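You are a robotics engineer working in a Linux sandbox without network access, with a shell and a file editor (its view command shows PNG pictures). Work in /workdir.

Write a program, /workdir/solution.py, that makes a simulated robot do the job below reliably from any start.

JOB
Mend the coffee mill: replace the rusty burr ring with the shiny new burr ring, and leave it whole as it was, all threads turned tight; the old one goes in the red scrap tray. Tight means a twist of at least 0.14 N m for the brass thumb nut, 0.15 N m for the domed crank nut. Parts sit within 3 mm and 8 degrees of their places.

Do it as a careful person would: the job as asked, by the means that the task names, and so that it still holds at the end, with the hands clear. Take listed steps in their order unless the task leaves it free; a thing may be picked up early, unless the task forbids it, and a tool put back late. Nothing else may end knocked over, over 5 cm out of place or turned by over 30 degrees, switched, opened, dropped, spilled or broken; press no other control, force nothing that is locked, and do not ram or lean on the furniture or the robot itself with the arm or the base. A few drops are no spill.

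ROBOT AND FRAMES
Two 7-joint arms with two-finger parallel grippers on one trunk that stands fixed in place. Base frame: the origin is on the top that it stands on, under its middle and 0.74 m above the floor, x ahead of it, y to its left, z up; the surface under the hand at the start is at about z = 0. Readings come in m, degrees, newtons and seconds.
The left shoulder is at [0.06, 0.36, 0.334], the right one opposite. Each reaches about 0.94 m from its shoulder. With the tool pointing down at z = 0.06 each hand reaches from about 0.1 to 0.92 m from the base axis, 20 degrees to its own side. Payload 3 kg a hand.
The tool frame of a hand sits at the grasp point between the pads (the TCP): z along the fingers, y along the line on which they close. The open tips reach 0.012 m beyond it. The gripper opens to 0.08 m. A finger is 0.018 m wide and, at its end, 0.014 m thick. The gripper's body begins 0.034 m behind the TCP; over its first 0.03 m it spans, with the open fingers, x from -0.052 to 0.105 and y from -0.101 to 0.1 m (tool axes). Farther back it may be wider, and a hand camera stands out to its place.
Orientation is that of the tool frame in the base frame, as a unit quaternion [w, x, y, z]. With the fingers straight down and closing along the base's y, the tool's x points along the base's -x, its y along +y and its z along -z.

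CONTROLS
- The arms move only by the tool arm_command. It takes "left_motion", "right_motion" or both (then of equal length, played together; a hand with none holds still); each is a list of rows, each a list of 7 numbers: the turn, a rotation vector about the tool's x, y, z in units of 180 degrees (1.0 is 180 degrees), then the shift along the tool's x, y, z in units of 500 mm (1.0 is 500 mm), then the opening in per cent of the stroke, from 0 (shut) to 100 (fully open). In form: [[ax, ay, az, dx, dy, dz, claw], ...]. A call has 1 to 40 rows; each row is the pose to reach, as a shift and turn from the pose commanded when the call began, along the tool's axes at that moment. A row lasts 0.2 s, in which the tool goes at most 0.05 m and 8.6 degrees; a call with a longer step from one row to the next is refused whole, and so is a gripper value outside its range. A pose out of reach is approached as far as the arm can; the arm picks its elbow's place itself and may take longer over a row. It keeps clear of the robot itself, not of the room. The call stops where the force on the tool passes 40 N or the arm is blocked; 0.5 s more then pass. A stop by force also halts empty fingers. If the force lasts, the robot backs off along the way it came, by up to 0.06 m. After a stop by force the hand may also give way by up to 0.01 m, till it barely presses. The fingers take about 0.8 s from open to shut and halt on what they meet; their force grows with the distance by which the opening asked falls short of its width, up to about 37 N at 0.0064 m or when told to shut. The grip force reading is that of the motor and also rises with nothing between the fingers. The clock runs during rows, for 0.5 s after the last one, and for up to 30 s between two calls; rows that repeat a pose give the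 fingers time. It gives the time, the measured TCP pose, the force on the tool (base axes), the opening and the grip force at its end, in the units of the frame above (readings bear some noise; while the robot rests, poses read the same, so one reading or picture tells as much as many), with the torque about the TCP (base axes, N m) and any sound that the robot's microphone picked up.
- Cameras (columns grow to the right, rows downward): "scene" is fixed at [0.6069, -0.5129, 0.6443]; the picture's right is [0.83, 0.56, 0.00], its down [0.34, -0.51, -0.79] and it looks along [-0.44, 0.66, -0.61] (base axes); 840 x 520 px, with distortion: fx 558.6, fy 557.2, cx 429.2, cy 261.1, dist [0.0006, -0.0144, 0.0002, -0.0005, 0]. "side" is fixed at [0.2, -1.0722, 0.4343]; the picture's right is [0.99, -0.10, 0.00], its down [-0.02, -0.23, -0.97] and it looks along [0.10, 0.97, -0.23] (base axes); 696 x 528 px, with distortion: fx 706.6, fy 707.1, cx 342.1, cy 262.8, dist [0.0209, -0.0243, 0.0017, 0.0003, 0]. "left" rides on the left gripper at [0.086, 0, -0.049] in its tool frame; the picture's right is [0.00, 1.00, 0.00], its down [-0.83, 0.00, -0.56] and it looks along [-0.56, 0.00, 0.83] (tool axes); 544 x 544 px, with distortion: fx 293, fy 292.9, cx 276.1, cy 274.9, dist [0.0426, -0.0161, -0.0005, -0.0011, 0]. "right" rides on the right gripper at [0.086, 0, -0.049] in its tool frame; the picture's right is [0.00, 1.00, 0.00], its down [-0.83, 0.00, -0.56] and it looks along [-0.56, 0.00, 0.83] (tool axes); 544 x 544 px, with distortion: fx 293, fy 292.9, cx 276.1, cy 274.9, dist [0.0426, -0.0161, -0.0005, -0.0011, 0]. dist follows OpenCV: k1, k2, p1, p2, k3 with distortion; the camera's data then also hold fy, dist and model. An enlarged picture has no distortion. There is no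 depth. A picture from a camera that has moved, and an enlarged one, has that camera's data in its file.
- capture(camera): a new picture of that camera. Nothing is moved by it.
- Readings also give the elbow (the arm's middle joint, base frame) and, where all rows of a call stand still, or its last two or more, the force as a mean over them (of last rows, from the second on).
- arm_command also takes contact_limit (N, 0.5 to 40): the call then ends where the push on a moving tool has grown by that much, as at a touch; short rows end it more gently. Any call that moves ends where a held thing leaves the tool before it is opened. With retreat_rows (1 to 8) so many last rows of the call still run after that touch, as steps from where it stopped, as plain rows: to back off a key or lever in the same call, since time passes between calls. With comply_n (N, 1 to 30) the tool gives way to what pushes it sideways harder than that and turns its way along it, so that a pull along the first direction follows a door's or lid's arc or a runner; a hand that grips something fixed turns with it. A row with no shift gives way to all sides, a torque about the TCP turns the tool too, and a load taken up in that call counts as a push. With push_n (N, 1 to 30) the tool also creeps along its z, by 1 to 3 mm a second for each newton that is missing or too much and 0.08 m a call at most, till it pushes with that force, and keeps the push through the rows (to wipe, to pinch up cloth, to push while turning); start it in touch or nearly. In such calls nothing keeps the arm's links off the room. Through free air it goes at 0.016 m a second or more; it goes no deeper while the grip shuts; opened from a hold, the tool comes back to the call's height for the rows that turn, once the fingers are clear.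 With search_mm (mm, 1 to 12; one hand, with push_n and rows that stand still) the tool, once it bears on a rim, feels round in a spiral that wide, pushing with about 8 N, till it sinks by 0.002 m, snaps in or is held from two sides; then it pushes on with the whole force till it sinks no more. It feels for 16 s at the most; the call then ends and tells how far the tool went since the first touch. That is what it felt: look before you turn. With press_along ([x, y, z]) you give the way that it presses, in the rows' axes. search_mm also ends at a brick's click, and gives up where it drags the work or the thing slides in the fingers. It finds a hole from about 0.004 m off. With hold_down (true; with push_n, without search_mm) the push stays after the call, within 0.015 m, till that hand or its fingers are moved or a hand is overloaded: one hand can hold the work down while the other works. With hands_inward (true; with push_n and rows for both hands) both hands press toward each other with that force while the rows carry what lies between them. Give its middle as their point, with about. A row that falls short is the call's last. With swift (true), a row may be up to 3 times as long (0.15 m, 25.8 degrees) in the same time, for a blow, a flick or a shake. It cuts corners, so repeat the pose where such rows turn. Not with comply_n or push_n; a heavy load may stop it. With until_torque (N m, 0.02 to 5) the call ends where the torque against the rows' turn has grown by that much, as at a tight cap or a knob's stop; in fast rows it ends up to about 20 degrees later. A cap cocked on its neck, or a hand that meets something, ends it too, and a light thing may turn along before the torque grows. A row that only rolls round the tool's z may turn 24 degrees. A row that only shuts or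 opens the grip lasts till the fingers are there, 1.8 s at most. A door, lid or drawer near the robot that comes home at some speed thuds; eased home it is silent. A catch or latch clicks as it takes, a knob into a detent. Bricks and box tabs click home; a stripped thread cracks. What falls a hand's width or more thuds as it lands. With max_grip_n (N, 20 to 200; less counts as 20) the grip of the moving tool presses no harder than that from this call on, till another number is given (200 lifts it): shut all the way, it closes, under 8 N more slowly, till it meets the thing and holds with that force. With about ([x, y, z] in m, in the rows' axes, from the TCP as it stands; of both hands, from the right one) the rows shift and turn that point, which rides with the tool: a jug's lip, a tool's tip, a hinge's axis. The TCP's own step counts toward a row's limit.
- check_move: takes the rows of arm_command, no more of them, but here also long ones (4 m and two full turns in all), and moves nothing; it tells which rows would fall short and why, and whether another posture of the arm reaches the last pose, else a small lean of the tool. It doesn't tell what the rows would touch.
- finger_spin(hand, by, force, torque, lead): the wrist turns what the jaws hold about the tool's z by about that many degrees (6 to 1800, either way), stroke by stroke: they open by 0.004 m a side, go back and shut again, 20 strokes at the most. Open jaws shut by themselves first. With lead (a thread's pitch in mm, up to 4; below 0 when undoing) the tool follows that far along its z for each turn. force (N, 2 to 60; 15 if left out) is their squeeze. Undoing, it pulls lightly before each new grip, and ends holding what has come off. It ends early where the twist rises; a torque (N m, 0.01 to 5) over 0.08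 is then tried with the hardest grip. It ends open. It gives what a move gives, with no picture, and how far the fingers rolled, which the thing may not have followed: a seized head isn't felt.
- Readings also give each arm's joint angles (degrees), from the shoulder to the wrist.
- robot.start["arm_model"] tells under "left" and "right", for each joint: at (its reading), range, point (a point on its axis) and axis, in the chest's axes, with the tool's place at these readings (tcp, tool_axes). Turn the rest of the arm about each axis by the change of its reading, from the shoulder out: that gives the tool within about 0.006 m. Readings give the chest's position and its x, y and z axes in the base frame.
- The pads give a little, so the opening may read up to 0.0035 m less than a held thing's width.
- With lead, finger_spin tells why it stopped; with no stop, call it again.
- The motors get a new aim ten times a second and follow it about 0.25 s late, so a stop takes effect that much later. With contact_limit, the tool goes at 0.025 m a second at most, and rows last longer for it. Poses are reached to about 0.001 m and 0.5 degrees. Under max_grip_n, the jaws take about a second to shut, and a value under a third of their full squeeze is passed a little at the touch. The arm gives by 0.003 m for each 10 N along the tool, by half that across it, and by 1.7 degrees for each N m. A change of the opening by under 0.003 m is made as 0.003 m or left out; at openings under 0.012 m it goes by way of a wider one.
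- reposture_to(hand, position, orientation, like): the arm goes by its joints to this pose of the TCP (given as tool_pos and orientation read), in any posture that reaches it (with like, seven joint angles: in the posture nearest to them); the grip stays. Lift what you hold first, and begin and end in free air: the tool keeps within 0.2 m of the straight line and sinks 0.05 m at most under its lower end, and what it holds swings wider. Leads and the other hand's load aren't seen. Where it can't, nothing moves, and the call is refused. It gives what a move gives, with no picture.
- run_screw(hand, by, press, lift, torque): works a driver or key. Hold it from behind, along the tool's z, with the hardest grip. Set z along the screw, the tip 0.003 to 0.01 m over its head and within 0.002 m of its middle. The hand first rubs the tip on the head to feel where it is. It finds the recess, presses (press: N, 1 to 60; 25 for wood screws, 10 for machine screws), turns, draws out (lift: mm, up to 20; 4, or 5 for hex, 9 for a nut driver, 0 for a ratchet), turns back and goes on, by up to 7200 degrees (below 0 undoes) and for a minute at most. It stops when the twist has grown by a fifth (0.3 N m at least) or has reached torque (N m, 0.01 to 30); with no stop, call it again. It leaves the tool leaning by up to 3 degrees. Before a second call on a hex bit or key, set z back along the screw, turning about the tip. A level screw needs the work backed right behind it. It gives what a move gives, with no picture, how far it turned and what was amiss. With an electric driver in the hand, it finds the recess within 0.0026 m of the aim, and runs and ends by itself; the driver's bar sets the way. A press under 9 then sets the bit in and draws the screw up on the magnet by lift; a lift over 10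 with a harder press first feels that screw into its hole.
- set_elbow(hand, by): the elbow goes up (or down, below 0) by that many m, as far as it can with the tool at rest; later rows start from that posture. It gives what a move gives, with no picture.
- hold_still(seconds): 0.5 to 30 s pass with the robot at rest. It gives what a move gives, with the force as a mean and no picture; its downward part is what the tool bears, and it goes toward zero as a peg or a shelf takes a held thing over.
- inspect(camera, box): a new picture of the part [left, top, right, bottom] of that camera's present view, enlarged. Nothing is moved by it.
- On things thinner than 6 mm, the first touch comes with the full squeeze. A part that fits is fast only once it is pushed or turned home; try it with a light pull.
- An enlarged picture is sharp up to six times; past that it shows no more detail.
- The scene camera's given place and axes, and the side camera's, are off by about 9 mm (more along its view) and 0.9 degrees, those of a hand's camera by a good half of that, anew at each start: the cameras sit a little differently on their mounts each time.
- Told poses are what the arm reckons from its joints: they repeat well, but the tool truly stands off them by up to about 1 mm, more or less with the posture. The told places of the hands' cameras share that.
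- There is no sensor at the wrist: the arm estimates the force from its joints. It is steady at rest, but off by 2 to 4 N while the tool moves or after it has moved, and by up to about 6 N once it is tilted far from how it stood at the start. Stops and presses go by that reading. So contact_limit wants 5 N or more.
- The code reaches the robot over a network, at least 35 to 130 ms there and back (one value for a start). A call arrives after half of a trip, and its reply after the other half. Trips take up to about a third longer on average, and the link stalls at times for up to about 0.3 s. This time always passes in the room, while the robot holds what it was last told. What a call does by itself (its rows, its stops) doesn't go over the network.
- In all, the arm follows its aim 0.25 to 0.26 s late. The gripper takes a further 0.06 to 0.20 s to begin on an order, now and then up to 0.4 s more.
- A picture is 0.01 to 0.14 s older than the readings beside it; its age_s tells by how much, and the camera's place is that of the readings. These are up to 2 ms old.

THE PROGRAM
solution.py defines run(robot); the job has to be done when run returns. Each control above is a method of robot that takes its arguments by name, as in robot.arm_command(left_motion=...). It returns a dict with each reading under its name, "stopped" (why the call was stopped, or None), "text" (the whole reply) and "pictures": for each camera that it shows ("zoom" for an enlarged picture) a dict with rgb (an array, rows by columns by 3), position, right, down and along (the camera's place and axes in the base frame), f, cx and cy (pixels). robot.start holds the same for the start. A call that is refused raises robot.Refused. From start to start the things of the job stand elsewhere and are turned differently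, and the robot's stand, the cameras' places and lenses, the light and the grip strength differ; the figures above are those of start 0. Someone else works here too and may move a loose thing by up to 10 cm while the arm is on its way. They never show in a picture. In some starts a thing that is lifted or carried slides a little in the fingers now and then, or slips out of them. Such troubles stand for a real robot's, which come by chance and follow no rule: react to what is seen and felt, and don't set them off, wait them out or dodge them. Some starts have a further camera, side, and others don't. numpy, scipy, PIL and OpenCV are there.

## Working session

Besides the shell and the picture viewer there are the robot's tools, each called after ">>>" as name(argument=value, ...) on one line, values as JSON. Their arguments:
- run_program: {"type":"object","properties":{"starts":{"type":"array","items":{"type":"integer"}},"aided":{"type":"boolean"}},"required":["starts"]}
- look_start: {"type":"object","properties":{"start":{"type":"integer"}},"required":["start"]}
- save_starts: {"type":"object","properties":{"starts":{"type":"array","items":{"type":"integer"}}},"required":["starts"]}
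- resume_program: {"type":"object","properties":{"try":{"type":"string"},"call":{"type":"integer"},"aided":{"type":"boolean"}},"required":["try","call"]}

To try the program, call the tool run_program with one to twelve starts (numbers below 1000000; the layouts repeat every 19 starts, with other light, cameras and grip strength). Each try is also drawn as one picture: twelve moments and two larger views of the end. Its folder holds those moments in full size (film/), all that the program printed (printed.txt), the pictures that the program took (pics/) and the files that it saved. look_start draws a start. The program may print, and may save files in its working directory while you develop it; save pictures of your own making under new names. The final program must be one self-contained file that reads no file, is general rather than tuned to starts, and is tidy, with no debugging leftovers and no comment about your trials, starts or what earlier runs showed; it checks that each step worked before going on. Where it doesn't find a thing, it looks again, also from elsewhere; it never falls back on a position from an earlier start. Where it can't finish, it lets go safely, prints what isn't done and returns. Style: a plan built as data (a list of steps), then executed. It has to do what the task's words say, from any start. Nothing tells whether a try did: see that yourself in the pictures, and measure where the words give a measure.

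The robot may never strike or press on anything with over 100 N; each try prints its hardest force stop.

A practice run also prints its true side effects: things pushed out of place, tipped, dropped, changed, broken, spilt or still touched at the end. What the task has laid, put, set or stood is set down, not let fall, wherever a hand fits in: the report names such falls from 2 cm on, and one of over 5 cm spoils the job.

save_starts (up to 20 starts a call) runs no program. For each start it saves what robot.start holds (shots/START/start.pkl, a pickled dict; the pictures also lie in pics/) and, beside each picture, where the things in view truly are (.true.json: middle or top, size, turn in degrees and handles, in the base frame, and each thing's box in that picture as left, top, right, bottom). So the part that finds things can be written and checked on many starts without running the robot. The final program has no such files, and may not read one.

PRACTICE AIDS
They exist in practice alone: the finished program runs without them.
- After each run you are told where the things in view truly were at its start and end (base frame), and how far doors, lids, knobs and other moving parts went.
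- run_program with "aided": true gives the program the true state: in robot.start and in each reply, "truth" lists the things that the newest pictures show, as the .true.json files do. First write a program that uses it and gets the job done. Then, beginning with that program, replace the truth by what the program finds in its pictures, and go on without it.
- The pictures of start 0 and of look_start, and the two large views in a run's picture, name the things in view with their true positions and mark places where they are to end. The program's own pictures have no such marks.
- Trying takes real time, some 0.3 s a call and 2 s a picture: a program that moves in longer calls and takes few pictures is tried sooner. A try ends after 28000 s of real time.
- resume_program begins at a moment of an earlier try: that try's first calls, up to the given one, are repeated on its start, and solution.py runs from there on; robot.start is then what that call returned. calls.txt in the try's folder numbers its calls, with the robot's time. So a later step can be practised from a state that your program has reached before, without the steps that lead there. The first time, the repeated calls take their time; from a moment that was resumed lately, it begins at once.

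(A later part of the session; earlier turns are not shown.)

```bash
cd /workdir; grep -n -B14 -A3 "PRINT" runs/046_start50/log.txt | sed -E 's/; the commanded.*//; s/ (tray|leaf|new|rusty)\[\(\[[^]]*\][^]]*\]//g' | cut -c1-215 | head -120
```

```text
185-    #126 t220.4 Rarm1 p[0.2369, 0.1918, 0.4598] F[-1.7, 1.7, 1.9] Tz0.06 w0.08 g0.1 J[56, 11, 10, 85, 17, 96, 57]  
186-  =best_match coffee mill (0.1781,0.1825,0.0000|-27.3,0.0) ([127], 0.39) was (0.1777,0.1812,0.0000|-22.6,0.0)
187-  take_off first thumb nut 
188-  travel  merit 1.99 to (0.1781,0.1825,0.2600|30.2,180.0) end (0.1781,0.1825,0.2600|65.2,180.0) q[  80.    6.   -2.  122.    0.   52. -133.]
189-    #128 t226.1 Rrep0 p[0.1785, 0.1827, 0.4402] F[1.6, 0.5, -0.4] Tz-0.05 w0.08 g0.0 J[68, -1, 10, 104, 0, 77, -133]  
190-    #129 t227.6 Rarm5 p[0.178, 0.1827, 0.26] F[0.2, 1.1, 0.8] Tz0.04 w0.08 g0.0 J[67, 6, 11, 122, -1, 52, -132]  
191-    #131 t228.7 Rarm2 p[0.1779, 0.1824, 0.2601] F[0.0, 0.9, 0.4] Tz0.03 w0.08 g0.1 J[67, 6, 11, 122, -1, 52, -132]  
192-    #133 t230.1 Rarm4 p[0.1786, 0.1828, 0.2599] F[-1.0, 0.8, 0.1] Tz0.04 w0.08 g0.0 J[68, 6, 10, 122, -1, 52, -71]  
193-  =best_match coffee mill (0.1787,0.1820,0.0000|-28.1,0.0) ([132, 134], 0.36) was (0.1781,0.1825,0.0000|-27.3,0.0)
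194-  =best_match coffee mill (0.1787,0.1820,0.0000|-31.9,0.0) ([132, 134], 0.38) was (0.1781,0.1825,0.0000|-27.3,0.0)
195-    #135 t235.5 Rarm3 p[0.2452, 0.1973, 0.1992] F[0.1, 0.6, -0.1] Tz0.06 w0.08 g0.1 J[68, 16, 4, 118, -1, 46, -73]  
196-    #136 t236.7 Rarm1 p[0.2453, 0.1974, 0.1999] F[1.5, 0.3, 0.2] Tz-0.02 w0.0298 g0.0 J[68, 16, 4, 118, -2, 46, -73]  
197-    #137 t237.4 Rarm1 p[0.2455, 0.1976, 0.1743] F[1.0, 0.8, 1.2] Tz0.12 w0.0298 g0.0 J[68, 19, 4, 119, -2, 43, -73]  
198-    #138 t240.7 Rarm14 p[0.2449, 0.1981, 0.1233] F[0.9, -0.1, 0.9] Tz0.01 w0.0298 g0.1 J[68, 24, 4, 119, -3, 37, -72] stopped in row 14 (right hand): the force on the tool changed by as much as was asked
199:PRINT take off the first thumb nut: the right arm was stopped: stopped in row 14 (right hand): the force on the tool changed by as much as was asked
200-  recover  
201-    #139 t241.7 Rarm1 p[0.2449, 0.1981, 0.1233] F[0.9, 0.1, 0.2] Tz0.0 w0.0388 g0.0 J[68, 24, 4, 119, -3, 37, -72]  
202-    #140 t243.4 Rarm6 p[0.2447, 0.1981, 0.1429] F[0.3, 0.2, 1.6] Tz-0.13 w0.0388 g0.0 J[67, 22, 4, 119, -3, 39, -72]  
--
312-    #212 t420.4 Rarm1 p[0.2374, 0.192, 0.4598] F[-1.6, -0.9, 1.1] Tz0.07 w0.0796 g0.0 J[60, 12, 6, 84, 17, 97, 56]  
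313-  =best_match coffee mill (0.1798,0.1823,0.0000|-17.9,0.0) ([213], 0.4) was (0.1785,0.1818,0.0000|-16.6,0.0)
314-  take_off second thumb nut 
315-  travel  merit 1.97 to (0.1798,0.1823,0.2600|-140.4,180.0) end (0.1798,0.1823,0.2600|-105.4,180.0) q[ 82.   6.  -4. 122.   1.  52.  38.]
316-    #214 t422.2 Rrep0 p[0.1798, 0.1828, 0.4405] F[0.5, 0.8, 1.1] Tz0.03 w0.0796 g0.1 J[66, -1, 12, 104, 0, 78, 38]  
317-    #215 t423.8 Rarm5 p[0.1796, 0.1821, 0.2606] F[-0.4, 1.3, -0.3] Tz0.04 w0.0796 g0.0 J[65, 6, 13, 122, -2, 52, 39]  
318-    #217 t424.8 Rarm2 p[0.1797, 0.1821, 0.2604] F[-0.5, 1.4, -0.7] Tz0.05 w0.0796 g0.1 J[65, 6, 13, 122, -2, 52, 39]  
319-    #219 t426.2 Rarm4 p[0.1799, 0.1821, 0.2602] F[0.3, 0.9, 0.4] Tz0.05 w0.0796 g0.0 J[66, 6, 11, 122, -2, 52, 99]  
320-  =best_match coffee mill (0.1801,0.1823,0.0000|-20.9,0.0) ([218, 220], 0.39) was (0.1798,0.1823,0.0000|-17.9,0.0)
321-  =best_match coffee mill (0.1801,0.1823,0.0000|-21.1,0.0) ([218, 220], 0.39) was (0.1798,0.1823,0.0000|-17.9,0.0)
322-    #221 t431.4 Rarm3 p[0.118, 0.1548, 0.2003] F[0.1, 1.0, 1.2] Tz0.04 w0.0796 g0.1 J[70, 6, 14, 133, -3, 42, 109]  
323-    #222 t432.8 Rarm1 p[0.118, 0.1549, 0.2001] F[0.8, 1.7, 0.7] Tz0.0 w0.0304 g0.0 J[70, 6, 14, 133, -2, 41, 109]  
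324-    #223 t433.6 Rarm1 p[0.1182, 0.1551, 0.1737] F[1.3, -0.7, 0.9] Tz0.12 w0.0304 g0.1 J[70, 9, 14, 133, -4, 38, 110]  
325-    #224 t436.9 Rarm14 p[0.1182, 0.1552, 0.1231] F[0.5, -0.2, 1.3] Tz0.07 w0.0304 g0.0 J[73, 15, 10, 134, -6, 30, 111] stopped in row 14 (right hand): the force on the tool changed by as much as was asked
326:PRINT take off the second thumb nut: the right arm was stopped: stopped in row 14 (right hand): the force on the tool changed by as much as was asked
327-  recover  
328-    #225 t437.8 Rarm1 p[0.1182, 0.1552, 0.1231] F[0.6, 0.1, 0.3] Tz0.06 w0.0392 g0.0 J[73, 15, 10, 134, -6, 30, 111]  
329-    #226 t439.6 Rarm6 p[0.1185, 0.1552, 0.1436] F[1.6, -0.7, 0.2] Tz-0.08 w0.0392 g0.1 J[73, 13, 11, 134, -4, 33, 110]  
--
715-        T thumb[([0.247, 0.195, 0.103], 75.0, 0), ([0.18, 0.181, 0.254], 133.0, 0)]
716-  =check_load  second thumb nut  inside [ 0.3  0.  -0.3][ 0. -0. -0.] seen [ 1.3  0.3 -1.5][0.  0.8 0.1] ([487], 0.86)
717-    #488 t976.2 Rarm3 p[0.1133, 0.1685, 0.2002] F[0.6, 0.5, 0.6] Tz0.02 w0.0208 g33.7 J[82, 8, 2, 130, -1, 42, 26]  
718-        T thumb[([0.247, 0.195, 0.103], 75.0, 0), ([0.113, 0.167, 0.195], 133.0, 0)]
719-    #489 t977.6 Rarm4 p[0.1136, 0.1688, 0.126] F[0.3, 0.1, 1.5] Tz-0.02 w0.0208 g34.5 J[81, 16, 3, 131, -2, 32, 27]  
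720-        T thumb[([0.247, 0.195, 0.103], 75.0, 0), ([0.113, 0.168, 0.121], 133.0, 0)]
721-    #490 t980.0 Rarm9 p[0.1137, 0.169, 0.1143] F[2.1, 0.6, 4.4] Tz-0.02 w0.0208 g33.8 J[81, 18, 3, 131, -2, 31, 27]  
722-        T box[([0.18, 0.181, 0.087], -34.0, 0)] hopper[([0.18, 0.181, 0.118], 12.0, 0)] thumb[([0.247, 0.195, 0.103], 75.0, 0), ([0.113, 0.168, 0.109], 133.0, 0)]
723-  =lower  err [0.2 0.2 0.1] F[2.1 0.6 4.4] second thumb nut
724-    #491 t980.9 Rarm1 p[0.1135, 0.1689, 0.1129] F[1.9, 1.5, 0.4] Tz0.0 w0.0298 g0.0 J[81, 18, 3, 131, -2, 31, 27]  
725-  screw_down second thumb nut 
726-    #492 t981.7 Rarm1 p[0.1137, 0.1687, 0.1143] F[1.7, 1.2, -0.1] Tz-0.06 w0.0298 g0.0 J[81, 18, 3, 131, -2, 31, 27]  
727-    #493 t991.7 Rarm34 p[0.1137, 0.1682, 0.114] F[-0.9, 0.9, 0.9] Tz-0.14 w0.021 g33.9 J[87, 18, -3, 131, 2, 31, 59]  right hand out of reach, approached as far as the arm can: row 32 (row 32: the arm would meet
728-        T thumb[([0.247, 0.195, 0.103], 75.0, 0), ([0.113, 0.168, 0.108], -118.0, 0)]
729:PRINT screw on the second thumb nut: the right arm was stopped: out of reach
730-  recover  
731-    #494 t993.0 Rarm1 p[0.1137, 0.1682, 0.1139] F[-0.9, 1.2, 0.9] Tz-0.12 w0.03 g0.1 J[87, 18, -3, 131, 2, 31, 59]  
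732-    #495 t994.8 Rarm6 p[0.1134, 0.1682, 0.1345] F[1.7, 0.4, 0.7] Tz-0.18 w0.03 g0.0 J[87, 15, -3, 131, 1, 34, 60]  
--
827-  =best_match crank (0.3801,0.2707,0.0000|59.5,0.0) ([568, 570], 0.55) was (0.3807,0.2712,0.0000|59.6,0.0)
828-    #571 t1166.7 Rarm1 p[0.3799, 0.2711, 0.0737] F[1.7, -0.7, 0.4] Tz-0.04 w0.0368 g0.1 J[70, 47, -9, 88, 9, 46, 13]  
829-    #572 t1167.5 Rarm1 p[0.3803, 0.271, 0.0735] F[1.7, -1.0, 0.5] Tz-0.04 w0.0368 g0.1 J[70, 47, -9, 87, 9, 46, 13]  
830-    #573 t1170.6 Rarm13 p[0.3802, 0.2705, 0.0138] F[-0.8, 1.0, 0.6] Tz0.09 w0.0368 g0.0 J[71, 54, -9, 85, 11, 42, 12]  
831-    #574 t1171.6 Rarm1 p[0.3801, 0.2705, 0.014] F[-0.7, 1.0, 0.8] Tz0.09 w0.0198 g34.1 J[71, 54, -9, 85, 11, 42, 12]  
832-  =check_load  crank fresh inside [-0.6 -0.   0. ][ 0.  0. -0.] seen [-2.1  0.3  0.2][-0.1  0.9 -0.1] ([575], 0.62)
833-    #576 t1173.9 Rarm3 p[0.3797, 0.2701, 0.0436] F[-0.7, 0.6, -1.1] Tz-0.03 w0.0196 g34.2 J[71, 51, -9, 86, 11, 44, 13]  
834-        T crank[([0.4, 0.304, 0.048], 59.0, 0)]
835-  insert crank 
836-  travel  merit 1.90 to (0.1770,0.1810,0.2600|-4.2,180.0) end (0.1770,0.1810,0.1610|55.8,180.0) q[ 74.   6.   3. 123.  -0.  52. -98.]
837-    #577 t1174.9 Rarm1 p[0.38, 0.2703, 0.0738] F[-0.6, 0.8, 1.0] Tz-0.16 w0.0196 g34.1 J[71, 47, -10, 88, 10, 46, 13]  
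838-        T crank[([0.401, 0.305, 0.078], 59.0, 0)]
839-    #578 t1176.4 Rarm5 p[0.38, 0.2698, 0.2374] F[0.8, 1.6, -1.8] Tz-0.16 w0.0 g26.8 J[71, 33, -10, 85, 6, 62, 15] stopped in row 5 (right hand): the held thing left the tool
840-        T crank[([0.383, 0.253, 0.019], 55.0, 0)]
841:PRINT fit the crank: the right arm was stopped: stopped in row 5 (right hand): the held thing left the tool
842-  recover  
843-    #579 t1177.2 Rarm1 p[0.38, 0.2698, 0.2375] F[0.9, 1.2, -1.6] Tz-0.13 w0.0 g26.4 J[71, 33, -10, 85, 6, 62, 15]  
844-    #580 t1178.9 Rarm6 p[0.3799, 0.2698, 0.2568] F[-0.3, 0.5, -1.9] Tz-0.15 w0.0 g26.6 J[71, 32, -10, 84, 6, 64, 15]  
--
907-    #622 t1244.2 Rarm5 p[0.1779, 0.1791, 0.1751] F[-0.1, 2.9, -0.8] Tz-0.06 w0.0196 g34.2 J[74, 14, 4, 125, -2, 42, -193]  
908-  =check_load  crank  inside [-0.1 -0.  -0.1][ 0.   2.6 -0. ] seen [-1.2  0.2 -0.3][0.  7.8 0.5] ([623], 0.65)
909-  feel_in  
910-    #624 t1251.0 Rarm3 p[0.1778, 0.1791, 0.1752] F[0.4, 3.3, -1.1] Tz-0.1 w0.0196 g33.5 J[73, 14, 5, 126, -2, 41, -194] stopped in row 3 (right hand): it sank and bears again, or is held from two sides
911-        T crank[([0.17, 0.139, 0.175], -102.0, 6)]
912-    #625 t1252.6 Rarm5 p[0.178, 0.1791, 0.1752] F[1.0, 3.4, -1.1] Tz-0.09 w0.0196 g33.8 J[73, 14, 5, 126, -2, 41, -194]  
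913-  =check_load  crank  inside [ 0.  -0.  -0.2][ 0.   2.6 -0. ] seen [-1.1  0.2 -0.4][-0.1  8.2  0.5] ([626], 0.64)
914-  feel_in  
915-    #627 t1261.5 Rarm3 p[0.1778, 0.18, 0.1675] F[-1.1, 0.7, 0.4] Tz0.07 w0.0196 g33.8 J[72, 15, 6, 125, -4, 41, -198] stopped in row 3 (right hand): it sank and bears again, or is held from two sides
916-        T crank[([0.173, 0.139, 0.168], -97.0, 5)]
917-    #628 t1263.1 Rarm5 p[0.1778, 0.18, 0.1675] F[-0.7, 0.7, 0.3] Tz0.06 w0.0196 g33.9 J[72, 15, 6, 125, -4, 41, -198]  
918-  =check_load  crank  inside [ 0.   0.  -0.2][ 0.   2.6 -0. ] seen [-1.1  0.2 -0.4][-0.2  8.3  0.4] ([629], 0.61)
919-    #630 t1267.3 Rarm12 p[0.1773, 0.18, 0.2024] F[0.5, 0.8, 0.1] Tz-0.14 w0.0196 g34.0 J[71, 11, 7, 124, -3, 46, -198]  
920-        T crank[([0.172, 0.139, 0.203], -97.0, 6)]
921:PRINT fit the crank: the crank does not go home
922-  recover  
923-    #631 t1268.1 Rarm1 p[0.1773, 0.18, 0.2023] F[0.4, 0.7, 0.3] Tz-0.15 w0.0196 g34.0 J[71, 11, 7, 124, -3, 46, -198]  
924-    #632 t1269.7 Rarm5 p[0.1776, 0.1801, 0.2228] F[0.7, 1.5, 0.7] Tz-0.06 w0.0196 g34.3 J[71, 9, 7, 124, -2, 49, -199]  
--
1177-  =confirm crank [-0.1 -0.   0.2][ 0.1 -0.   0.1] ([815, 817, 818], 0.72)
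1178-STEP scrap rusty burr ring call 818 t1601.2
1179-  find scrap tray 
1180-  travel  merit 1.96 to (0.1206,-0.1584,0.4600|-170.0,158.0) end (0.1206,-0.1584,0.4600|-170.0,158.0) q[ 58. -55.  -1. 144.  16. 106.  50.]
1181-    #819 t1607.4 Rrep0 p[0.1206, -0.1587, 0.4596] F[0.0, 0.5, 2.0] Tz0.08 w0.0412 g0.1 J[56, -55, 0, 144, 16, 106, 48]  
1182-    #820 t1608.1 Rarm1 p[0.1206, -0.1582, 0.4597] F[-0.2, 0.7, 2.0] Tz0.07 w0.0412 g0.0 J[56, -55, 0, 144, 16, 106, 48]  
1183-    #822 t1609.3 Rarm1 p[0.1206, -0.1582, 0.4597] F[-0.3, 0.9, 2.0] Tz0.08 w0.08 g0.2 J[56, -55, 0, 144, 16, 106, 49]  
1184-  =best_match scrap tray (0.0618,-0.1686,0.0000|-139.6,0.0) ([823], 0.85) was (0.0615,-0.1688,0.0000|-139.6,0.0)
1185-  find rusty burr ring 
1186-  travel  merit 1.96 to (0.1203,-0.1590,0.4600|-170.0,158.0) end (0.1203,-0.1590,0.4600|-170.0,158.0) q[ 58. -55.  -1. 144.  15. 106.  50.]
1187-    #824 t1610.3 Rrep0 p[0.1201, -0.1589, 0.4596] F[-0.3, 0.8, 2.6] Tz0.08 w0.08 g0.0 J[56, -55, 0, 144, 16, 106, 49]  
1188-    #825 t1611.1 Rarm1 p[0.1201, -0.1589, 0.4596] F[-0.6, 0.8, 2.6] Tz0.08 w0.08 g0.1 J[56, -55, 0, 144, 16, 106, 49]  
1189-    #827 t1611.9 Rarm1 p[0.1201, -0.1589, 0.4596] F[-0.3, 0.7, 2.7] Tz0.08 w0.08 g0.1 J[56, -55, 0, 144, 16, 106, 49]  
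1190-  =best_match rusty burr ring (0.0609,-0.1698,0.0040|-119.9,0.0) ([828], 0.75) was (0.0612,-0.1694,0.0040|60.0,0.0)
1191:PRINT The mill is mended.
1192-END 1611.9 828
```

```bash
cd /workdir; sed -n 153,232p runs/046_start50/log.txt | sed -E 's/; the commanded.*//; s/ (tray|leaf|new|rusty|thumb|dome|crank)\[\(\[[^]]*\][^]]*\]([^]]*\]\))?//g' | cut -c1-190; grep -n "ease_if\|turn_mill\|STEP\|CHECK\|PRINT" runs/046_start50/log.txt | cut -c1-250
```

```text
STEP lay_aside first thumb nut call 103 t184.5
  =ease_if_turned  0 0.20
  =ease_if_turned  -90 1.87
  =ease_if_turned  -60 1.54
  =ease_if_turned  -30 0.51
  =ease_if_turned  30 0.72
  =ease_if_turned  60 0.52
  =ease_if_turned  90 1.87
  turn_mill  
  travel  merit 1.99 to (0.1779,0.1811,0.2600|-141.9,180.0) end (0.1779,0.1811,0.2600|-111.9,180.0) q[ 76.   6.   2. 123.  -0.  52.  40.]
    #104 t190.8 Rarm5 p[0.3787, 0.2694, 0.2593] F[1.8, -0.8, -0.1] Tz-0.1 w0.0336 g0.0 J[62, 30, 1, 89, -1, 58, 4]  
    #105 t193.2 Rarm5 p[0.38, 0.2685, 0.44] F[0.5, 0.2, 0.6] Tz-0.06 w0.0336 g0.0 J[62, 27, 2, 66, -1, 84, 4]  
    #106 t195.0 Rrep0 p[0.1777, 0.1817, 0.4399] F[0.2, 0.5, 1.4] Tz0.05 w0.0336 g0.0 J[70, -2, 8, 104, 0, 77, 39]  
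    #107 t196.7 Rarm5 p[0.1779, 0.1819, 0.2603] F[0.4, 0.6, -0.1] Tz0.07 w0.0336 g0.1 J[68, 6, 10, 122, -1, 52, 40]  
    #109 t197.7 Rarm2 p[0.1778, 0.1816, 0.2604] F[0.2, 0.7, -0.4] Tz0.07 w0.0336 g0.1 J[68, 6, 10, 122, -1, 52, 40]  
    #111 t199.2 Rarm4 p[0.1779, 0.1817, 0.2603] F[0.3, 2.1, 1.9] Tz0.1 w0.0336 g0.0 J[70, 6, 8, 122, -1, 52, 100]  
  =best_match coffee mill (0.1777,0.1812,0.0000|-111.9,0.0) ([110, 112], 0.71) was (0.1779,0.1811,0.0000|-111.9,0.0)
    #113 t200.7 Rarm1 p[0.1782, 0.1817, 0.2439] F[0.6, 2.2, 0.4] Tz0.12 w0.0336 g0.0 J[70, 7, 8, 123, -1, 50, 100]  
    #114 t202.1 Rarm1 p[0.1782, 0.1816, 0.2437] F[0.6, 2.1, 0.0] Tz0.12 w0.08 g0.0 J[70, 7, 8, 123, -1, 50, 100]  
    #115 t202.8 Rarm1 p[0.1773, 0.1818, 0.2048] F[0.6, 1.6, 1.0] Tz0.05 w0.08 g0.0 J[70, 11, 8, 125, -2, 44, 101]  
    #116 t206.0 Rarm13 p[0.1774, 0.1816, 0.1449] F[1.7, 2.2, -0.3] Tz0.15 w0.08 g0.1 J[70, 17, 8, 126, -4, 37, 102]  
    #117 t207.7 Rarm1 p[0.1773, 0.1811, 0.1449] F[-0.6, -1.1, 1.5] Tz0.18 w0.0616 g33.4 J[70, 17, 8, 126, -4, 37, 102]  
    #118 t212.8 Rarm23 p[0.1778, 0.1816, 0.1429] F[1.2, 2.3, 0.0] Tz-0.45 w0.0632 g33.7 J[56, 19, 22, 126, -12, 37, 18]  
        T box[([0.178, 0.182, 0.087], -46.0, 0)] hopper[([0.178, 0.182, 0.118], -1.0, 0)], -46.0, 0)]
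    #119 t213.8 Rarm1 p[0.178, 0.1818, 0.1452] F[1.0, 1.3, 1.3] Tz-0.09 w0.08 g0.0 J[56, 18, 22, 126, -11, 37, 18]  
  find coffee mill 
  travel  merit 1.94 to (0.2368,0.1916,0.4600|-170.0,158.0) end (0.2368,0.1916,0.4600|-170.0,158.0) q[62. 11.  4. 85. 17. 96. 56.]
    #120 t215.0 Rarm3 p[0.1775, 0.181, 0.2437] F[-0.2, 1.9, -0.5] Tz-0.06 w0.08 g0.0 J[53, 8, 25, 124, -4, 50, 13]  
    #121 t215.8 Rarm1 p[0.1774, 0.1814, 0.2598] F[-0.1, -0.5, 0.2] Tz-0.05 w0.08 g0.1 J[53, 6, 25, 123, -3, 52, 12]  
    #122 t217.0 Rarm3 p[0.1781, 0.1807, 0.3809] F[0.7, 0.6, -0.9] Tz-0.15 w0.08 g0.2 J[52, -1, 26, 112, 0, 68, 10]  
    #123 t218.8 Rrep0 p[0.2366, 0.1915, 0.4596] F[-1.8, 1.5, 1.6] Tz0.04 w0.08 g0.0 J[56, 11, 10, 85, 17, 96, 57]  
    #124 t219.6 Rarm1 p[0.2369, 0.1918, 0.4598] F[-1.7, 1.9, 2.0] Tz0.07 w0.08 g0.1 J[56, 11, 10, 85, 17, 96, 57]  
    #126 t220.4 Rarm1 p[0.2369, 0.1918, 0.4598] F[-1.7, 1.7, 1.9] Tz0.06 w0.08 g0.1 J[56, 11, 10, 85, 17, 96, 57]  
  =best_match coffee mill (0.1781,0.1825,0.0000|-27.3,0.0) ([127], 0.39) was (0.1777,0.1812,0.0000|-22.6,0.0)
  take_off first thumb nut 
  travel  merit 1.99 to (0.1781,0.1825,0.2600|30.2,180.0) end (0.1781,0.1825,0.2600|65.2,180.0) q[  80.    6.   -2.  122.    0.   52. -133.]
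    #128 t226.1 Rrep0 p[0.1785, 0.1827, 0.4402] F[1.6, 0.5, -0.4] Tz-0.05 w0.08 g0.0 J[68, -1, 10, 104, 0, 77, -133]  
    #129 t227.6 Rarm5 p[0.178, 0.1827, 0.26] F[0.2, 1.1, 0.8] Tz0.04 w0.08 g0.0 J[67, 6, 11, 122, -1, 52, -132]  
    #131 t228.7 Rarm2 p[0.1779, 0.1824, 0.2601] F[0.0, 0.9, 0.4] Tz0.03 w0.08 g0.1 J[67, 6, 11, 122, -1, 52, -132]  
    #133 t230.1 Rarm4 p[0.1786, 0.1828, 0.2599] F[-1.0, 0.8, 0.1] Tz0.04 w0.08 g0.0 J[68, 6, 10, 122, -1, 52, -71]  
  =best_match coffee mill (0.1787,0.1820,0.0000|-28.1,0.0) ([132, 134], 0.36) was (0.1781,0.1825,0.0000|-27.3,0.0)
  =best_match coffee mill (0.1787,0.1820,0.0000|-31.9,0.0) ([132, 134], 0.38) was (0.1781,0.1825,0.0000|-27.3,0.0)
    #135 t235.5 Rarm3 p[0.2452, 0.1973, 0.1992] F[0.1, 0.6, -0.1] Tz0.06 w0.08 g0.1 J[68, 16, 4, 118, -1, 46, -73]  
    #136 t236.7 Rarm1 p[0.2453, 0.1974, 0.1999] F[1.5, 0.3, 0.2] Tz-0.02 w0.0298 g0.0 J[68, 16, 4, 118, -2, 46, -73]  
    #137 t237.4 Rarm1 p[0.2455, 0.1976, 0.1743] F[1.0, 0.8, 1.2] Tz0.12 w0.0298 g0.0 J[68, 19, 4, 119, -2, 43, -73]  
    #138 t240.7 Rarm14 p[0.2449, 0.1981, 0.1233] F[0.9, -0.1, 0.9] Tz0.01 w0.0298 g0.1 J[68, 24, 4, 119, -3, 37, -72] stopped in row 14 (right hand): the force on the tool changed by as much
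PRINT take off the first thumb nut: the right arm was stopped: stopped in row 14 (right hand): the force on the tool changed by as much as was asked
  recover  
    #139 t241.7 Rarm1 p[0.2449, 0.1981, 0.1233] F[0.9, 0.1, 0.2] Tz0.0 w0.0388 g0.0 J[68, 24, 4, 119, -3, 37, -72]  
    #140 t243.4 Rarm6 p[0.2447, 0.1981, 0.1429] F[0.3, 0.2, 1.6] Tz-0.13 w0.0388 g0.0 J[67, 22, 4, 119, -3, 39, -72]  
    #141 t244.4 Rarm2 p[0.2449, 0.1978, 0.1995] F[0.6, 0.2, 0.6] Tz0.04 w0.0388 g0.0 J[66, 16, 6, 118, -2, 46, -72]  
    #142 t245.6 Rarm3 p[0.1779, 0.1825, 0.2602] F[-0.3, 1.2, 0.9] Tz-0.04 w0.0388 g0.1 J[69, 6, 9, 122, -1, 52, -67]  
  find coffee mill 
  travel  merit 1.94 to (0.2378,0.1924,0.4600|-170.0,158.0) end (0.2378,0.1924,0.4600|-170.0,158.0) q[62. 12.  4. 84. 17. 97. 56.]
    #143 t249.3 Rrep0 p[0.238, 0.1924, 0.4601] F[0.6, 1.1, 0.0] Tz0.07 w0.0388 g0.0 J[64, 11, 2, 84, 18, 96, 56]  
    #144 t250.0 Rarm1 p[0.2379, 0.1925, 0.4599] F[0.6, 1.0, -0.2] Tz0.07 w0.0388 g0.1 J[64, 11, 2, 84, 18, 96, 56]  
    #146 t251.4 Rarm1 p[0.2379, 0.1925, 0.4601] F[1.0, 1.3, 1.5] Tz0.09 w0.0796 g0.0 J[64, 12, 2, 84, 18, 97, 56]  
  =best_match coffee mill (0.1778,0.1823,0.0000|-33.9,0.0) ([147], 0.4) was (0.1787,0.1820,0.0000|-31.9,0.0)
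  find domed nut 
  travel  merit 1.96 to (0.3625,0.0750,0.4600|-170.0,158.0) end (0.3625,0.0750,0.4600|-170.0,158.0) q[ 51.   5.  -2.  91.  14. 100.  40.]
    #148 t253.8 Rrep0 p[0.3617, 0.0762, 0.4598] F[-1.4, 0.4, 0.7] Tz0.14 w0.0796 g0.0 J[54, 6, -4, 91, 14, 100, 40]  
    #149 t255.3 Rarm1 p[0.3625, 0.075, 0.4597] F[-1.3, 0.6, 0.9] Tz0.12 w0.0796 g0.2 J[54, 6, -4, 91, 14, 100, 40]  
    #151 t256.1 Rarm1 p[0.3624, 0.0751, 0.4597] F[-1.4, 0.6, 0.8] Tz0.13 w0.0796 g0.0 J[54, 6, -4, 91, 14, 100, 40]  
  =best_match domed nut (0.3031,0.0643,0.0000|120.2,0.0) ([152], 0.57) was (0.3034,0.0645,0.0000|120.2,0.0)
STEP lay_aside first thumb nut call 152 t256.1
  =ease_if_turned  0 1.29
  take_off first thumb nut 
  travel  merit 1.98 to (0.1778,0.1823,0.2600|23.6,180.0) end (0.1778,0.1823,0.2600|58.6,180.0) q[  80.    6.   -3.  122.    0.   52. -126.]
    #153 t262.4 Rrep0 p[0.1774, 0.1826, 0.4403] F[1.5, 1.0, 0.8] Tz0.0 w0.0796 g0.1 J[62, -2, 15, 104, 0, 77, -126]  
    #154 t264.0 Rarm5 p[0.1778, 0.1826, 0.2603] F[0.2, 0.8, 0.1] Tz-0.01 w0.0796 g0.0 J[62, 6, 16, 122, -2, 52, -124]  
    #156 t265.0 Rarm2 p[0.1777, 0.1824, 0.2605] F[0.2, 0.9, -0.2] Tz-0.01 w0.0796 g0.0 J[62, 6, 16, 122, -2, 52, -124]  
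    #158 t266.4 Rarm4 p[0.178, 0.1822, 0.2603] F[0.1, 0.2, 1.3] Tz0.05 w0.0796 g0.1 J[63, 6, 15, 122, -2, 52, -64]  
  =best_match coffee mill (0.1787,0.1820,0.0000|-34.1,0.0) ([157, 159], 0.39) was (0.1778,0.1823,0.0000|-33.9,0.0)
  =best_match coffee mill (0.1784,0.1820,0.0000|-45.5,0.0) ([157, 159], 0.68) was (0.1778,0.1823,0.0000|-33.9,0.0)
    #160 t271.8 Rarm3 p[0.2461, 0.1813, 0.2] F[0.5, 0.5, 1.1] Tz0.03 w0.0796 g0.1 J[60, 14, 11, 121, -4, 45, -58]  
    #161 t273.0 Rarm1 p[0.2464, 0.1811, 0.1999] F[0.5, 0.9, 1.0] Tz0.02 w0.0296 g0.1 J[60, 14, 11, 121, -4, 45, -58]  
    #162 t273.7 Rarm1 p[0.2463, 0.182, 0.1744] F[0.1, 0.7, 1.1] Tz-0.01 w0.0296 g0.0 J[63, 17, 8, 122, -4, 42, -59]  
    #163 t277.1 Rarm14 p[0.2465, 0.1818, 0.1142] F[1.4, 0.9, 1.1] Tz0.01 w0.0296 g0.1 J[63, 24, 8, 122, -6, 35, -57]  
    #164 t278.1 Rarm1 p[0.2462, 0.1815, 0.1142] F[-0.2, -0.9, 1.6] Tz0.01 w0.021 g34.2 J[63, 24, 8, 122, -5, 35, -57]  
  unscrew first thumb nut 
1:STEP survey  call 0 t0
51:STEP lay_aside domed nut call 39 t46.3
111:STEP lay_aside crank call 75 t146.4
153:STEP lay_aside first thumb nut call 103 t184.5
154:  =ease_if_turned  0 0.20
155:  =ease_if_turned  -90 1.87
156:  =ease_if_turned  -60 1.54
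157:  =ease_if_turned  -30 0.51
158:  =ease_if_turned  30 0.72
159:  =ease_if_turned  60 0.52
160:  =ease_if_turned  90 1.87
161:  turn_mill  
199:PRINT take off the first thumb nut: the right arm was stopped: stopped in row 14 (right hand): the force on the tool changed by as much as was asked; the commanded pose now lies on the row's line, as far along as the tool got
217:STEP lay_aside first thumb nut call 152 t256.1
218:  =ease_if_turned  0 1.29
281:STEP lay_aside second thumb nut call 190 t388.7
282:  =ease_if_turned  0 0.50
283:  =ease_if_turned  -90 0.69
284:  =ease_if_turned  -60 0.07
285:  =ease_if_turned  -30 0.95
286:  =ease_if_turned  30 1.88
287:  =ease_if_turned  60 1.07
288:  =ease_if_turned  90 0.69
289:  turn_mill  
326:PRINT take off the second thumb nut: the right arm was stopped: stopped in row 14 (right hand): the force on the tool changed by as much as was asked; the commanded pose now lies on the row's line, as far along as the tool got
338:STEP lay_aside second thumb nut call 233 t445.6
339:  =ease_if_turned  0 1.47
402:STEP lay_aside hopper call 271 t575.0
442:STEP scrap rusty burr ring call 299 t616.5
488:STEP refit new burr ring call 329 t654.6
532:STEP refit hopper call 360 t698.1
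595:STEP refit first thumb nut call 404 t781.2
596:  =ease_if_turned  0 1.43
678:STEP refit second thumb nut call 460 t940.5
679:  =ease_if_turned  0 1.38
706:  CHECK right hand would fall short: row 5 (row 5: the arm would meet the robot's body; short by 0.0 m and 61.0 degrees; another posture of the arm reaches the last pose)
729:PRINT screw on the second thumb nut: the right arm was stopped: out of reach
742:STEP refit second thumb nut call 503 t1002.3
743:  =ease_if_turned  0 1.42
793:STEP turn_back  call 541 t1129.0
794:  turn_mill  
818:STEP refit crank call 562 t1155.2
841:PRINT fit the crank: the right arm was stopped: stopped in row 5 (right hand): the held thing left the tool; the commanded pose is now the measured one
846:STEP refit crank call 581 t1179.7
921:PRINT fit the crank: the crank does not go home
957:STEP refit crank call 652 t1296.3
1011:STEP refit domed nut call 688 t1346.4
1094:STEP square_up crank call 744 t1484.0
1116:STEP refit domed nut call 765 t1514.1
1156:STEP square_up crank call 797 t1574.0
1178:STEP scrap rusty burr ring call 818 t1601.2
1191:PRINT The mill is mended.
```

```bash
cd /workdir; grep -n "ease_if\|turn_mill\|STEP\|CHECK\|PRINT\|best_match coffee\| T box" runs/046_start53/log.txt | sed -E 's/ (tray|leaf|new|rusty|thumb|dome|crank|hopper)\[\(\[.*//g' | cut -c1-220
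```

```text
1:STEP survey  call 0 t0
3:        T box[([0.164, 0.184, 0.087], -132.0, 0)]
24:  =best_match coffee mill (0.1569,0.1849,0.0000|-131.6,0.0) ([18], 0.56) was (0.1560,0.1840,0.0000|48.0,0.0)
52:STEP lay_aside domed nut call 40 t52.9
59:  =best_match coffee mill (0.1648,0.1835,0.0000|-131.7,0.0) ([45, 47], 0.73) was (0.1647,0.1837,0.0000|-131.6,0.0)
112:STEP lay_aside crank call 77 t164.4
121:  =best_match coffee mill (0.1654,0.1841,0.0000|-131.5,0.0) ([84, 86], 0.69) was (0.1648,0.1835,0.0000|-131.7,0.0)
153:STEP lay_aside first thumb nut call 105 t202.8
154:  =ease_if_turned  0 0.26
155:  =ease_if_turned  -90 0.02
156:  =ease_if_turned  -60 1.88
157:  =ease_if_turned  -30 0.16
158:  =ease_if_turned  30 -9.00
159:  =ease_if_turned  60 -0.30
160:  =ease_if_turned  90 0.02
161:  turn_mill  
168:  =best_match coffee mill (0.1653,0.1837,0.0000|-131.5,0.0) ([111, 113], 0.76) was (0.1654,0.1841,0.0000|-131.5,0.0)
175:        T box[([0.165, 0.184, 0.087], -177.0, 0)]
185:  =best_match coffee mill (0.1653,0.1840,0.0000|172.1,0.0) ([128], 0.42) was (0.1653,0.1837,0.0000|170.2,0.0)
192:  =best_match coffee mill (0.1658,0.1835,0.0000|176.0,0.0) ([133, 135], 0.4) was (0.1653,0.1840,0.0000|172.1,0.0)
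193:  =best_match coffee mill (0.1656,0.1837,0.0000|-177.1,0.0) ([133, 135], 0.77) was (0.1653,0.1840,0.0000|172.1,0.0)
202:        T box[([0.164, 0.183, 0.087], -177.0, 0)]
208:        T box[([0.163, 0.183, 0.087], -176.0, 0)]
212:        T box[([0.163, 0.182, 0.087], -176.0, 0)]
216:        T box[([0.162, 0.183, 0.087], -176.0, 0)]
222:        T box[([0.162, 0.182, 0.087], -176.0, 0)]
225:        T box[([0.163, 0.182, 0.087], -176.0, 0)]
249:STEP lay_aside second thumb nut call 166 t372.5
250:  =ease_if_turned  0 1.16
256:  CHECK right hand would fall short: row 5 (row 5: the arm would meet the robot's body; short by 0.0 m and 61.0 degrees; another posture of the arm reaches the last pose)
260:  CHECK right hand would fall short: row 5 (row 5: the arm would meet the robot's body; short by 0.0 m and 63.0 degrees; another posture of the arm reaches the last pose)
265:  CHECK right hand would fall short: row 5 (row 5: the arm would meet the robot's body; short by 0.0 m and 63.0 degrees; another posture of the arm reaches the last pose)
269:  CHECK right hand would fall short: row 5 (row 5: the arm would meet the robot's body; short by 0.0 m and 40.0 degrees; another posture of the arm reaches the last pose)
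274:  CHECK right hand would fall short: row 5 (row 5: the arm would meet the robot's body; short by 0.0 m and 38.0 degrees; another posture of the arm reaches the last pose)
278:  CHECK right hand would fall short: row 5 (row 5: the arm would meet the robot's body; short by 0.0 m and 40.0 degrees; another posture of the arm reaches the last pose)
282:  CHECK right hand would fall short: row 5 (row 5: the arm would meet the robot's body; short by 0.0 m and 61.0 degrees; another posture of the arm reaches the last pose)
287:  CHECK right hand would fall short: row 4 (row 4: the arm would meet the robot's body; short by 0.0 m and 61.0 degrees; another posture of the arm reaches the last pose)
288:PRINT take off the second thumb nut: the hand finds no way there
292:STEP lay_aside second thumb nut call 196 t427.3
293:  =ease_if_turned  0 0.66
294:  =ease_if_turned  -90 -0.41
295:  =ease_if_turned  -60 0.37
296:  =ease_if_turned  -30 1.58
297:  =ease_if_turned  30 0.51
298:  =ease_if_turned  60 -1.07
299:  =ease_if_turned  90 -0.41
300:  turn_mill  
307:  =best_match coffee mill (0.1634,0.1820,0.0000|-175.7,0.0) ([202, 204], 0.72) was (0.1656,0.1837,0.0000|-177.1,0.0)
314:        T box[([0.163, 0.181, 0.087], 172.0, 0)]
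325:  =best_match coffee mill (0.1635,0.1813,0.0000|154.4,0.0) ([219], 0.41) was (0.1634,0.1820,0.0000|155.6,0.0)
332:  =best_match coffee mill (0.1639,0.1808,0.0000|154.4,0.0) ([224, 226], 0.37) was (0.1635,0.1813,0.0000|154.4,0.0)
333:  =best_match coffee mill (0.1640,0.1808,0.0000|159.3,0.0) ([224, 226], 0.38) was (0.1635,0.1813,0.0000|154.4,0.0)
338:PRINT take off the second thumb nut: the right arm was stopped: stopped in row 12 (right hand): the force on the tool changed by as much as was asked; the commanded pose now lies on the row's line, as far along as th
349:  =best_match coffee mill (0.1636,0.1814,0.0000|160.8,0.0) ([239], 0.42) was (0.1640,0.1808,0.0000|159.3,0.0)
350:STEP lay_aside second thumb nut call 239 t492.7
351:  =ease_if_turned  0 1.87
358:  =best_match coffee mill (0.1641,0.1813,0.0000|162.4,0.0) ([244, 246], 0.37) was (0.1636,0.1814,0.0000|160.8,0.0)
359:  =best_match coffee mill (0.1639,0.1810,0.0000|172.3,0.0) ([244, 246], 0.74) was (0.1636,0.1814,0.0000|160.8,0.0)
373:        T box[([0.164, 0.181, 0.087], 172.0, 0)]
412:STEP lay_aside hopper call 276 t626.4
421:  =best_match coffee mill (0.1643,0.1809,0.0000|172.3,0.0) ([283, 285], 0.7) was (0.1639,0.1810,0.0000|172.3,0.0)
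451:STEP scrap rusty burr ring call 304 t670.3
458:  =best_match coffee mill (0.1646,0.1810,0.0000|172.2,0.0) ([310], 0.92) was (0.1643,0.1809,0.0000|172.3,0.0)
496:STEP refit new burr ring call 334 t710.1
524:  =best_match coffee mill (0.1648,0.1810,0.0000|172.2,0.0) ([354], 0.94) was (0.1646,0.1810,0.0000|172.2,0.0)
539:  =best_match coffee mill (0.1646,0.1810,0.0000|172.2,0.0) ([364], 0.88) was (0.1648,0.1810,0.0000|172.2,0.0)
541:STEP refit hopper call 365 t757.5
572:  =best_match coffee mill (0.1648,0.1806,0.0000|172.4,0.0) ([386, 388], 0.84) was (0.1646,0.1810,0.0000|172.2,0.0)
604:PRINT fit the hopper: the hopper does not go home
636:STEP refit hopper call 426 t878.0
667:  =best_match coffee mill (0.1648,0.1809,0.0000|172.1,0.0) ([447, 449], 0.84) was (0.1648,0.1806,0.0000|172.4,0.0)
684:  =best_match coffee mill (0.1649,0.1809,0.0000|172.4,0.0) ([459, 461], 0.71) was (0.1648,0.1809,0.0000|172.1,0.0)
686:STEP refit first thumb nut call 462 t937.4
687:  =ease_if_turned  0 1.38
717:  =best_match coffee mill (0.1650,0.1808,0.0000|172.5,0.0) ([483, 485], 0.74) was (0.1649,0.1809,0.0000|172.4,0.0)
725:        T box[([0.164, 0.181, 0.087], 173.0, 0)]
731:        T box[([0.164, 0.18, 0.087], 173.0, 0)]
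739:        T box[([0.164, 0.179, 0.087], 173.0, 0)]
743:        T box[([0.164, 0.179, 0.087], 172.0, 0)]
745:        T box[([0.163, 0.179, 0.087], 171.0, 0)]
747:        T box[([0.163, 0.179, 0.087], 172.0, 0)]
749:        T box[([0.164, 0.179, 0.087], 172.0, 0)]
753:        T box[([0.164, 0.178, 0.087], 172.0, 0)]
778:  =best_match coffee mill (0.1651,0.1776,0.0000|172.6,0.0) ([521, 523], 0.68) was (0.1650,0.1808,0.0000|172.5,0.0)
780:STEP refit second thumb nut call 524 t1115.6
781:  =ease_if_turned  0 1.38
811:  =best_match coffee mill (0.1652,0.1775,0.0000|172.5,0.0) ([545, 547], 0.69) was (0.1651,0.1776,0.0000|172.6,0.0)
827:        T box[([0.165, 0.178, 0.087], 172.0, 0)]
860:  =best_match coffee mill (0.1659,0.1782,0.0000|172.1,0.0) ([576, 578], 0.68) was (0.1652,0.1775,0.0000|172.5,0.0)
862:STEP turn_back  call 579 t1269.9
863:  turn_mill  
870:  =best_match coffee mill (0.1656,0.1780,0.0000|171.9,0.0) ([585, 587], 0.75) was (0.1659,0.1782,0.0000|172.1,0.0)
877:        T box[([0.165, 0.177, 0.087], -152.0, 0)]
879:        T box[([0.165, 0.178, 0.087], -152.0, 0)]
888:  =best_match coffee mill (0.1663,0.1778,0.0000|-133.0,0.0) ([602], 0.37) was (0.1656,0.1780,0.0000|-132.7,0.0)
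889:STEP refit crank call 602 t1301.3
920:  =best_match coffee mill (0.1670,0.1775,0.0000|-133.1,0.0) ([623, 625], 0.28) was (0.1663,0.1778,0.0000|-133.0,0.0)
921:  =best_match coffee mill (0.1670,0.1775,0.0000|-133.2,0.0) ([623, 625], 0.28) was (0.1663,0.1778,0.0000|-133.0,0.0)
922:PRINT fit the crank: the coffee mill is not where it was
928:STEP refit crank call 627 t1339.2
939:  =best_match coffee mill (0.1663,0.1776,0.0000|-134.6,0.0) ([633], 0.39) was (0.1663,0.1778,0.0000|-133.0,0.0)
948:  =best_match coffee mill (0.1670,0.1776,0.0000|-135.9,0.0) ([638, 640], 0.31) was (0.1663,0.1776,0.0000|-134.6,0.0)
949:  =best_match coffee mill (0.1670,0.1777,0.0000|-140.5,0.0) ([638, 640], 0.33) was (0.1663,0.1776,0.0000|-134.6,0.0)
950:PRINT fit the crank: the coffee mill is not where it was
955:STEP refit crank call 642 t1364.5
965:  =best_match coffee mill (0.1664,0.1774,0.0000|-133.4,0.0) ([648], 0.38) was (0.1663,0.1776,0.0000|-134.6,0.0)
975:  =best_match coffee mill (0.1670,0.1776,0.0000|-134.3,0.0) ([653, 655], 0.3) was (0.1664,0.1774,0.0000|-133.4,0.0)
976:  =best_match coffee mill (0.1670,0.1776,0.0000|-134.6,0.0) ([653, 655], 0.3) was (0.1664,0.1774,0.0000|-133.4,0.0)
977:PRINT fit the crank: the coffee mill is not where it was
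982:STEP refit crank call 657 t1389.5
993:  =best_match coffee mill (0.1664,0.1778,0.0000|-133.8,0.0) ([663], 0.38) was (0.1664,0.1774,0.0000|-133.4,0.0)
1003:  =best_match coffee mill (0.1670,0.1776,0.0000|-134.7,0.0) ([668, 670], 0.31) was (0.1664,0.1778,0.0000|-133.8,0.0)
1004:  =best_match coffee mill (0.1670,0.1776,0.0000|-135.5,0.0) ([668, 670], 0.3) was (0.1664,0.1778,0.0000|-133.8,0.0)
1005:PRINT fit the crank: the coffee mill is not where it was
1011:STEP refit crank call 672 t1414.4
1021:  =best_match coffee mill (0.1661,0.1775,0.0000|-134.1,0.0) ([678], 0.38) was (0.1664,0.1778,0.0000|-133.8,0.0)
1030:  =best_match coffee mill (0.1670,0.1779,0.0000|-134.9,0.0) ([683, 685], 0.3) was (0.1661,0.1775,0.0000|-134.1,0.0)
1031:  =best_match coffee mill (0.1689,0.1768,0.0000|-149.0,0.0) ([683, 685], 0.34) was (0.1661,0.1775,0.0000|-134.1,0.0)
1032:PRINT fit the crank: the coffee mill has moved
1038:STEP refit crank call 687 t1439.9
1050:  =best_match coffee mill (0.1665,0.1778,0.0000|-151.6,0.0) ([693, 695], 0.64) was (0.1689,0.1768,0.0000|-149.0,0.0)
1065:  =best_match coffee mill (0.1660,0.1773,0.0000|-151.6,0.0) ([704, 706], 0.62) was (0.1665,0.1778,0.0000|-151.6,0.0)
1067:STEP refit domed nut call 707 t1462.8
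1101:  =best_match coffee mill (0.1659,0.1775,0.0000|-151.4,0.0) ([729, 731], 0.65) was (0.1660,0.1773,0.0000|-151.6,0.0)
1109:        T box[([0.165, 0.177, 0.087], -152.0, 0)]
1115:        T box[([0.165, 0.178, 0.087], -152.0, 0)]
1149:  =best_match coffee mill (0.1660,0.1775,0.0000|-151.5,0.0) ([759, 761], 0.62) was (0.1659,0.1775,0.0000|-151.4,0.0)
1151:STEP square_up crank call 762 t1606.0
1158:  =best_match coffee mill (0.1661,0.1776,0.0000|-151.6,0.0) ([768, 770], 0.62) was (0.1660,0.1775,0.0000|-151.5,0.0)
1172:  =best_match coffee mill (0.1661,0.1775,0.0000|-151.4,0.0) ([780, 782], 0.62) was (0.1661,0.1776,0.0000|-151.6,0.0)
1174:STEP refit domed nut call 783 t1637.0
1181:  =best_match coffee mill (0.1661,0.1773,0.0000|-151.4,0.0) ([789, 791], 0.63) was (0.1661,0.1775,0.0000|-151.4,0.0)
1197:        T box[([0.166, 0.178, 0.087], -152.0, 0)]
1212:  =best_match coffee mill (0.1662,0.1777,0.0000|-151.4,0.0) ([812, 814], 0.61) was (0.1661,0.1773,0.0000|-151.4,0.0)
1214:STEP square_up crank call 815 t1695.2
1221:  =best_match coffee mill (0.1660,0.1777,0.0000|-151.4,0.0) ([821, 823], 0.63) was (0.1662,0.1777,0.0000|-151.4,0.0)
1227:        T box[([0.165, 0.178, 0.087], -152.0, 0)]
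1235:  =best_match coffee mill (0.1662,0.1776,0.0000|-151.3,0.0) ([833, 835], 0.7) was (0.1660,0.1777,0.0000|-151.4,0.0)
1237:STEP scrap rusty burr ring call 836 t1723.7
1251:PRINT The mill is mended.
```

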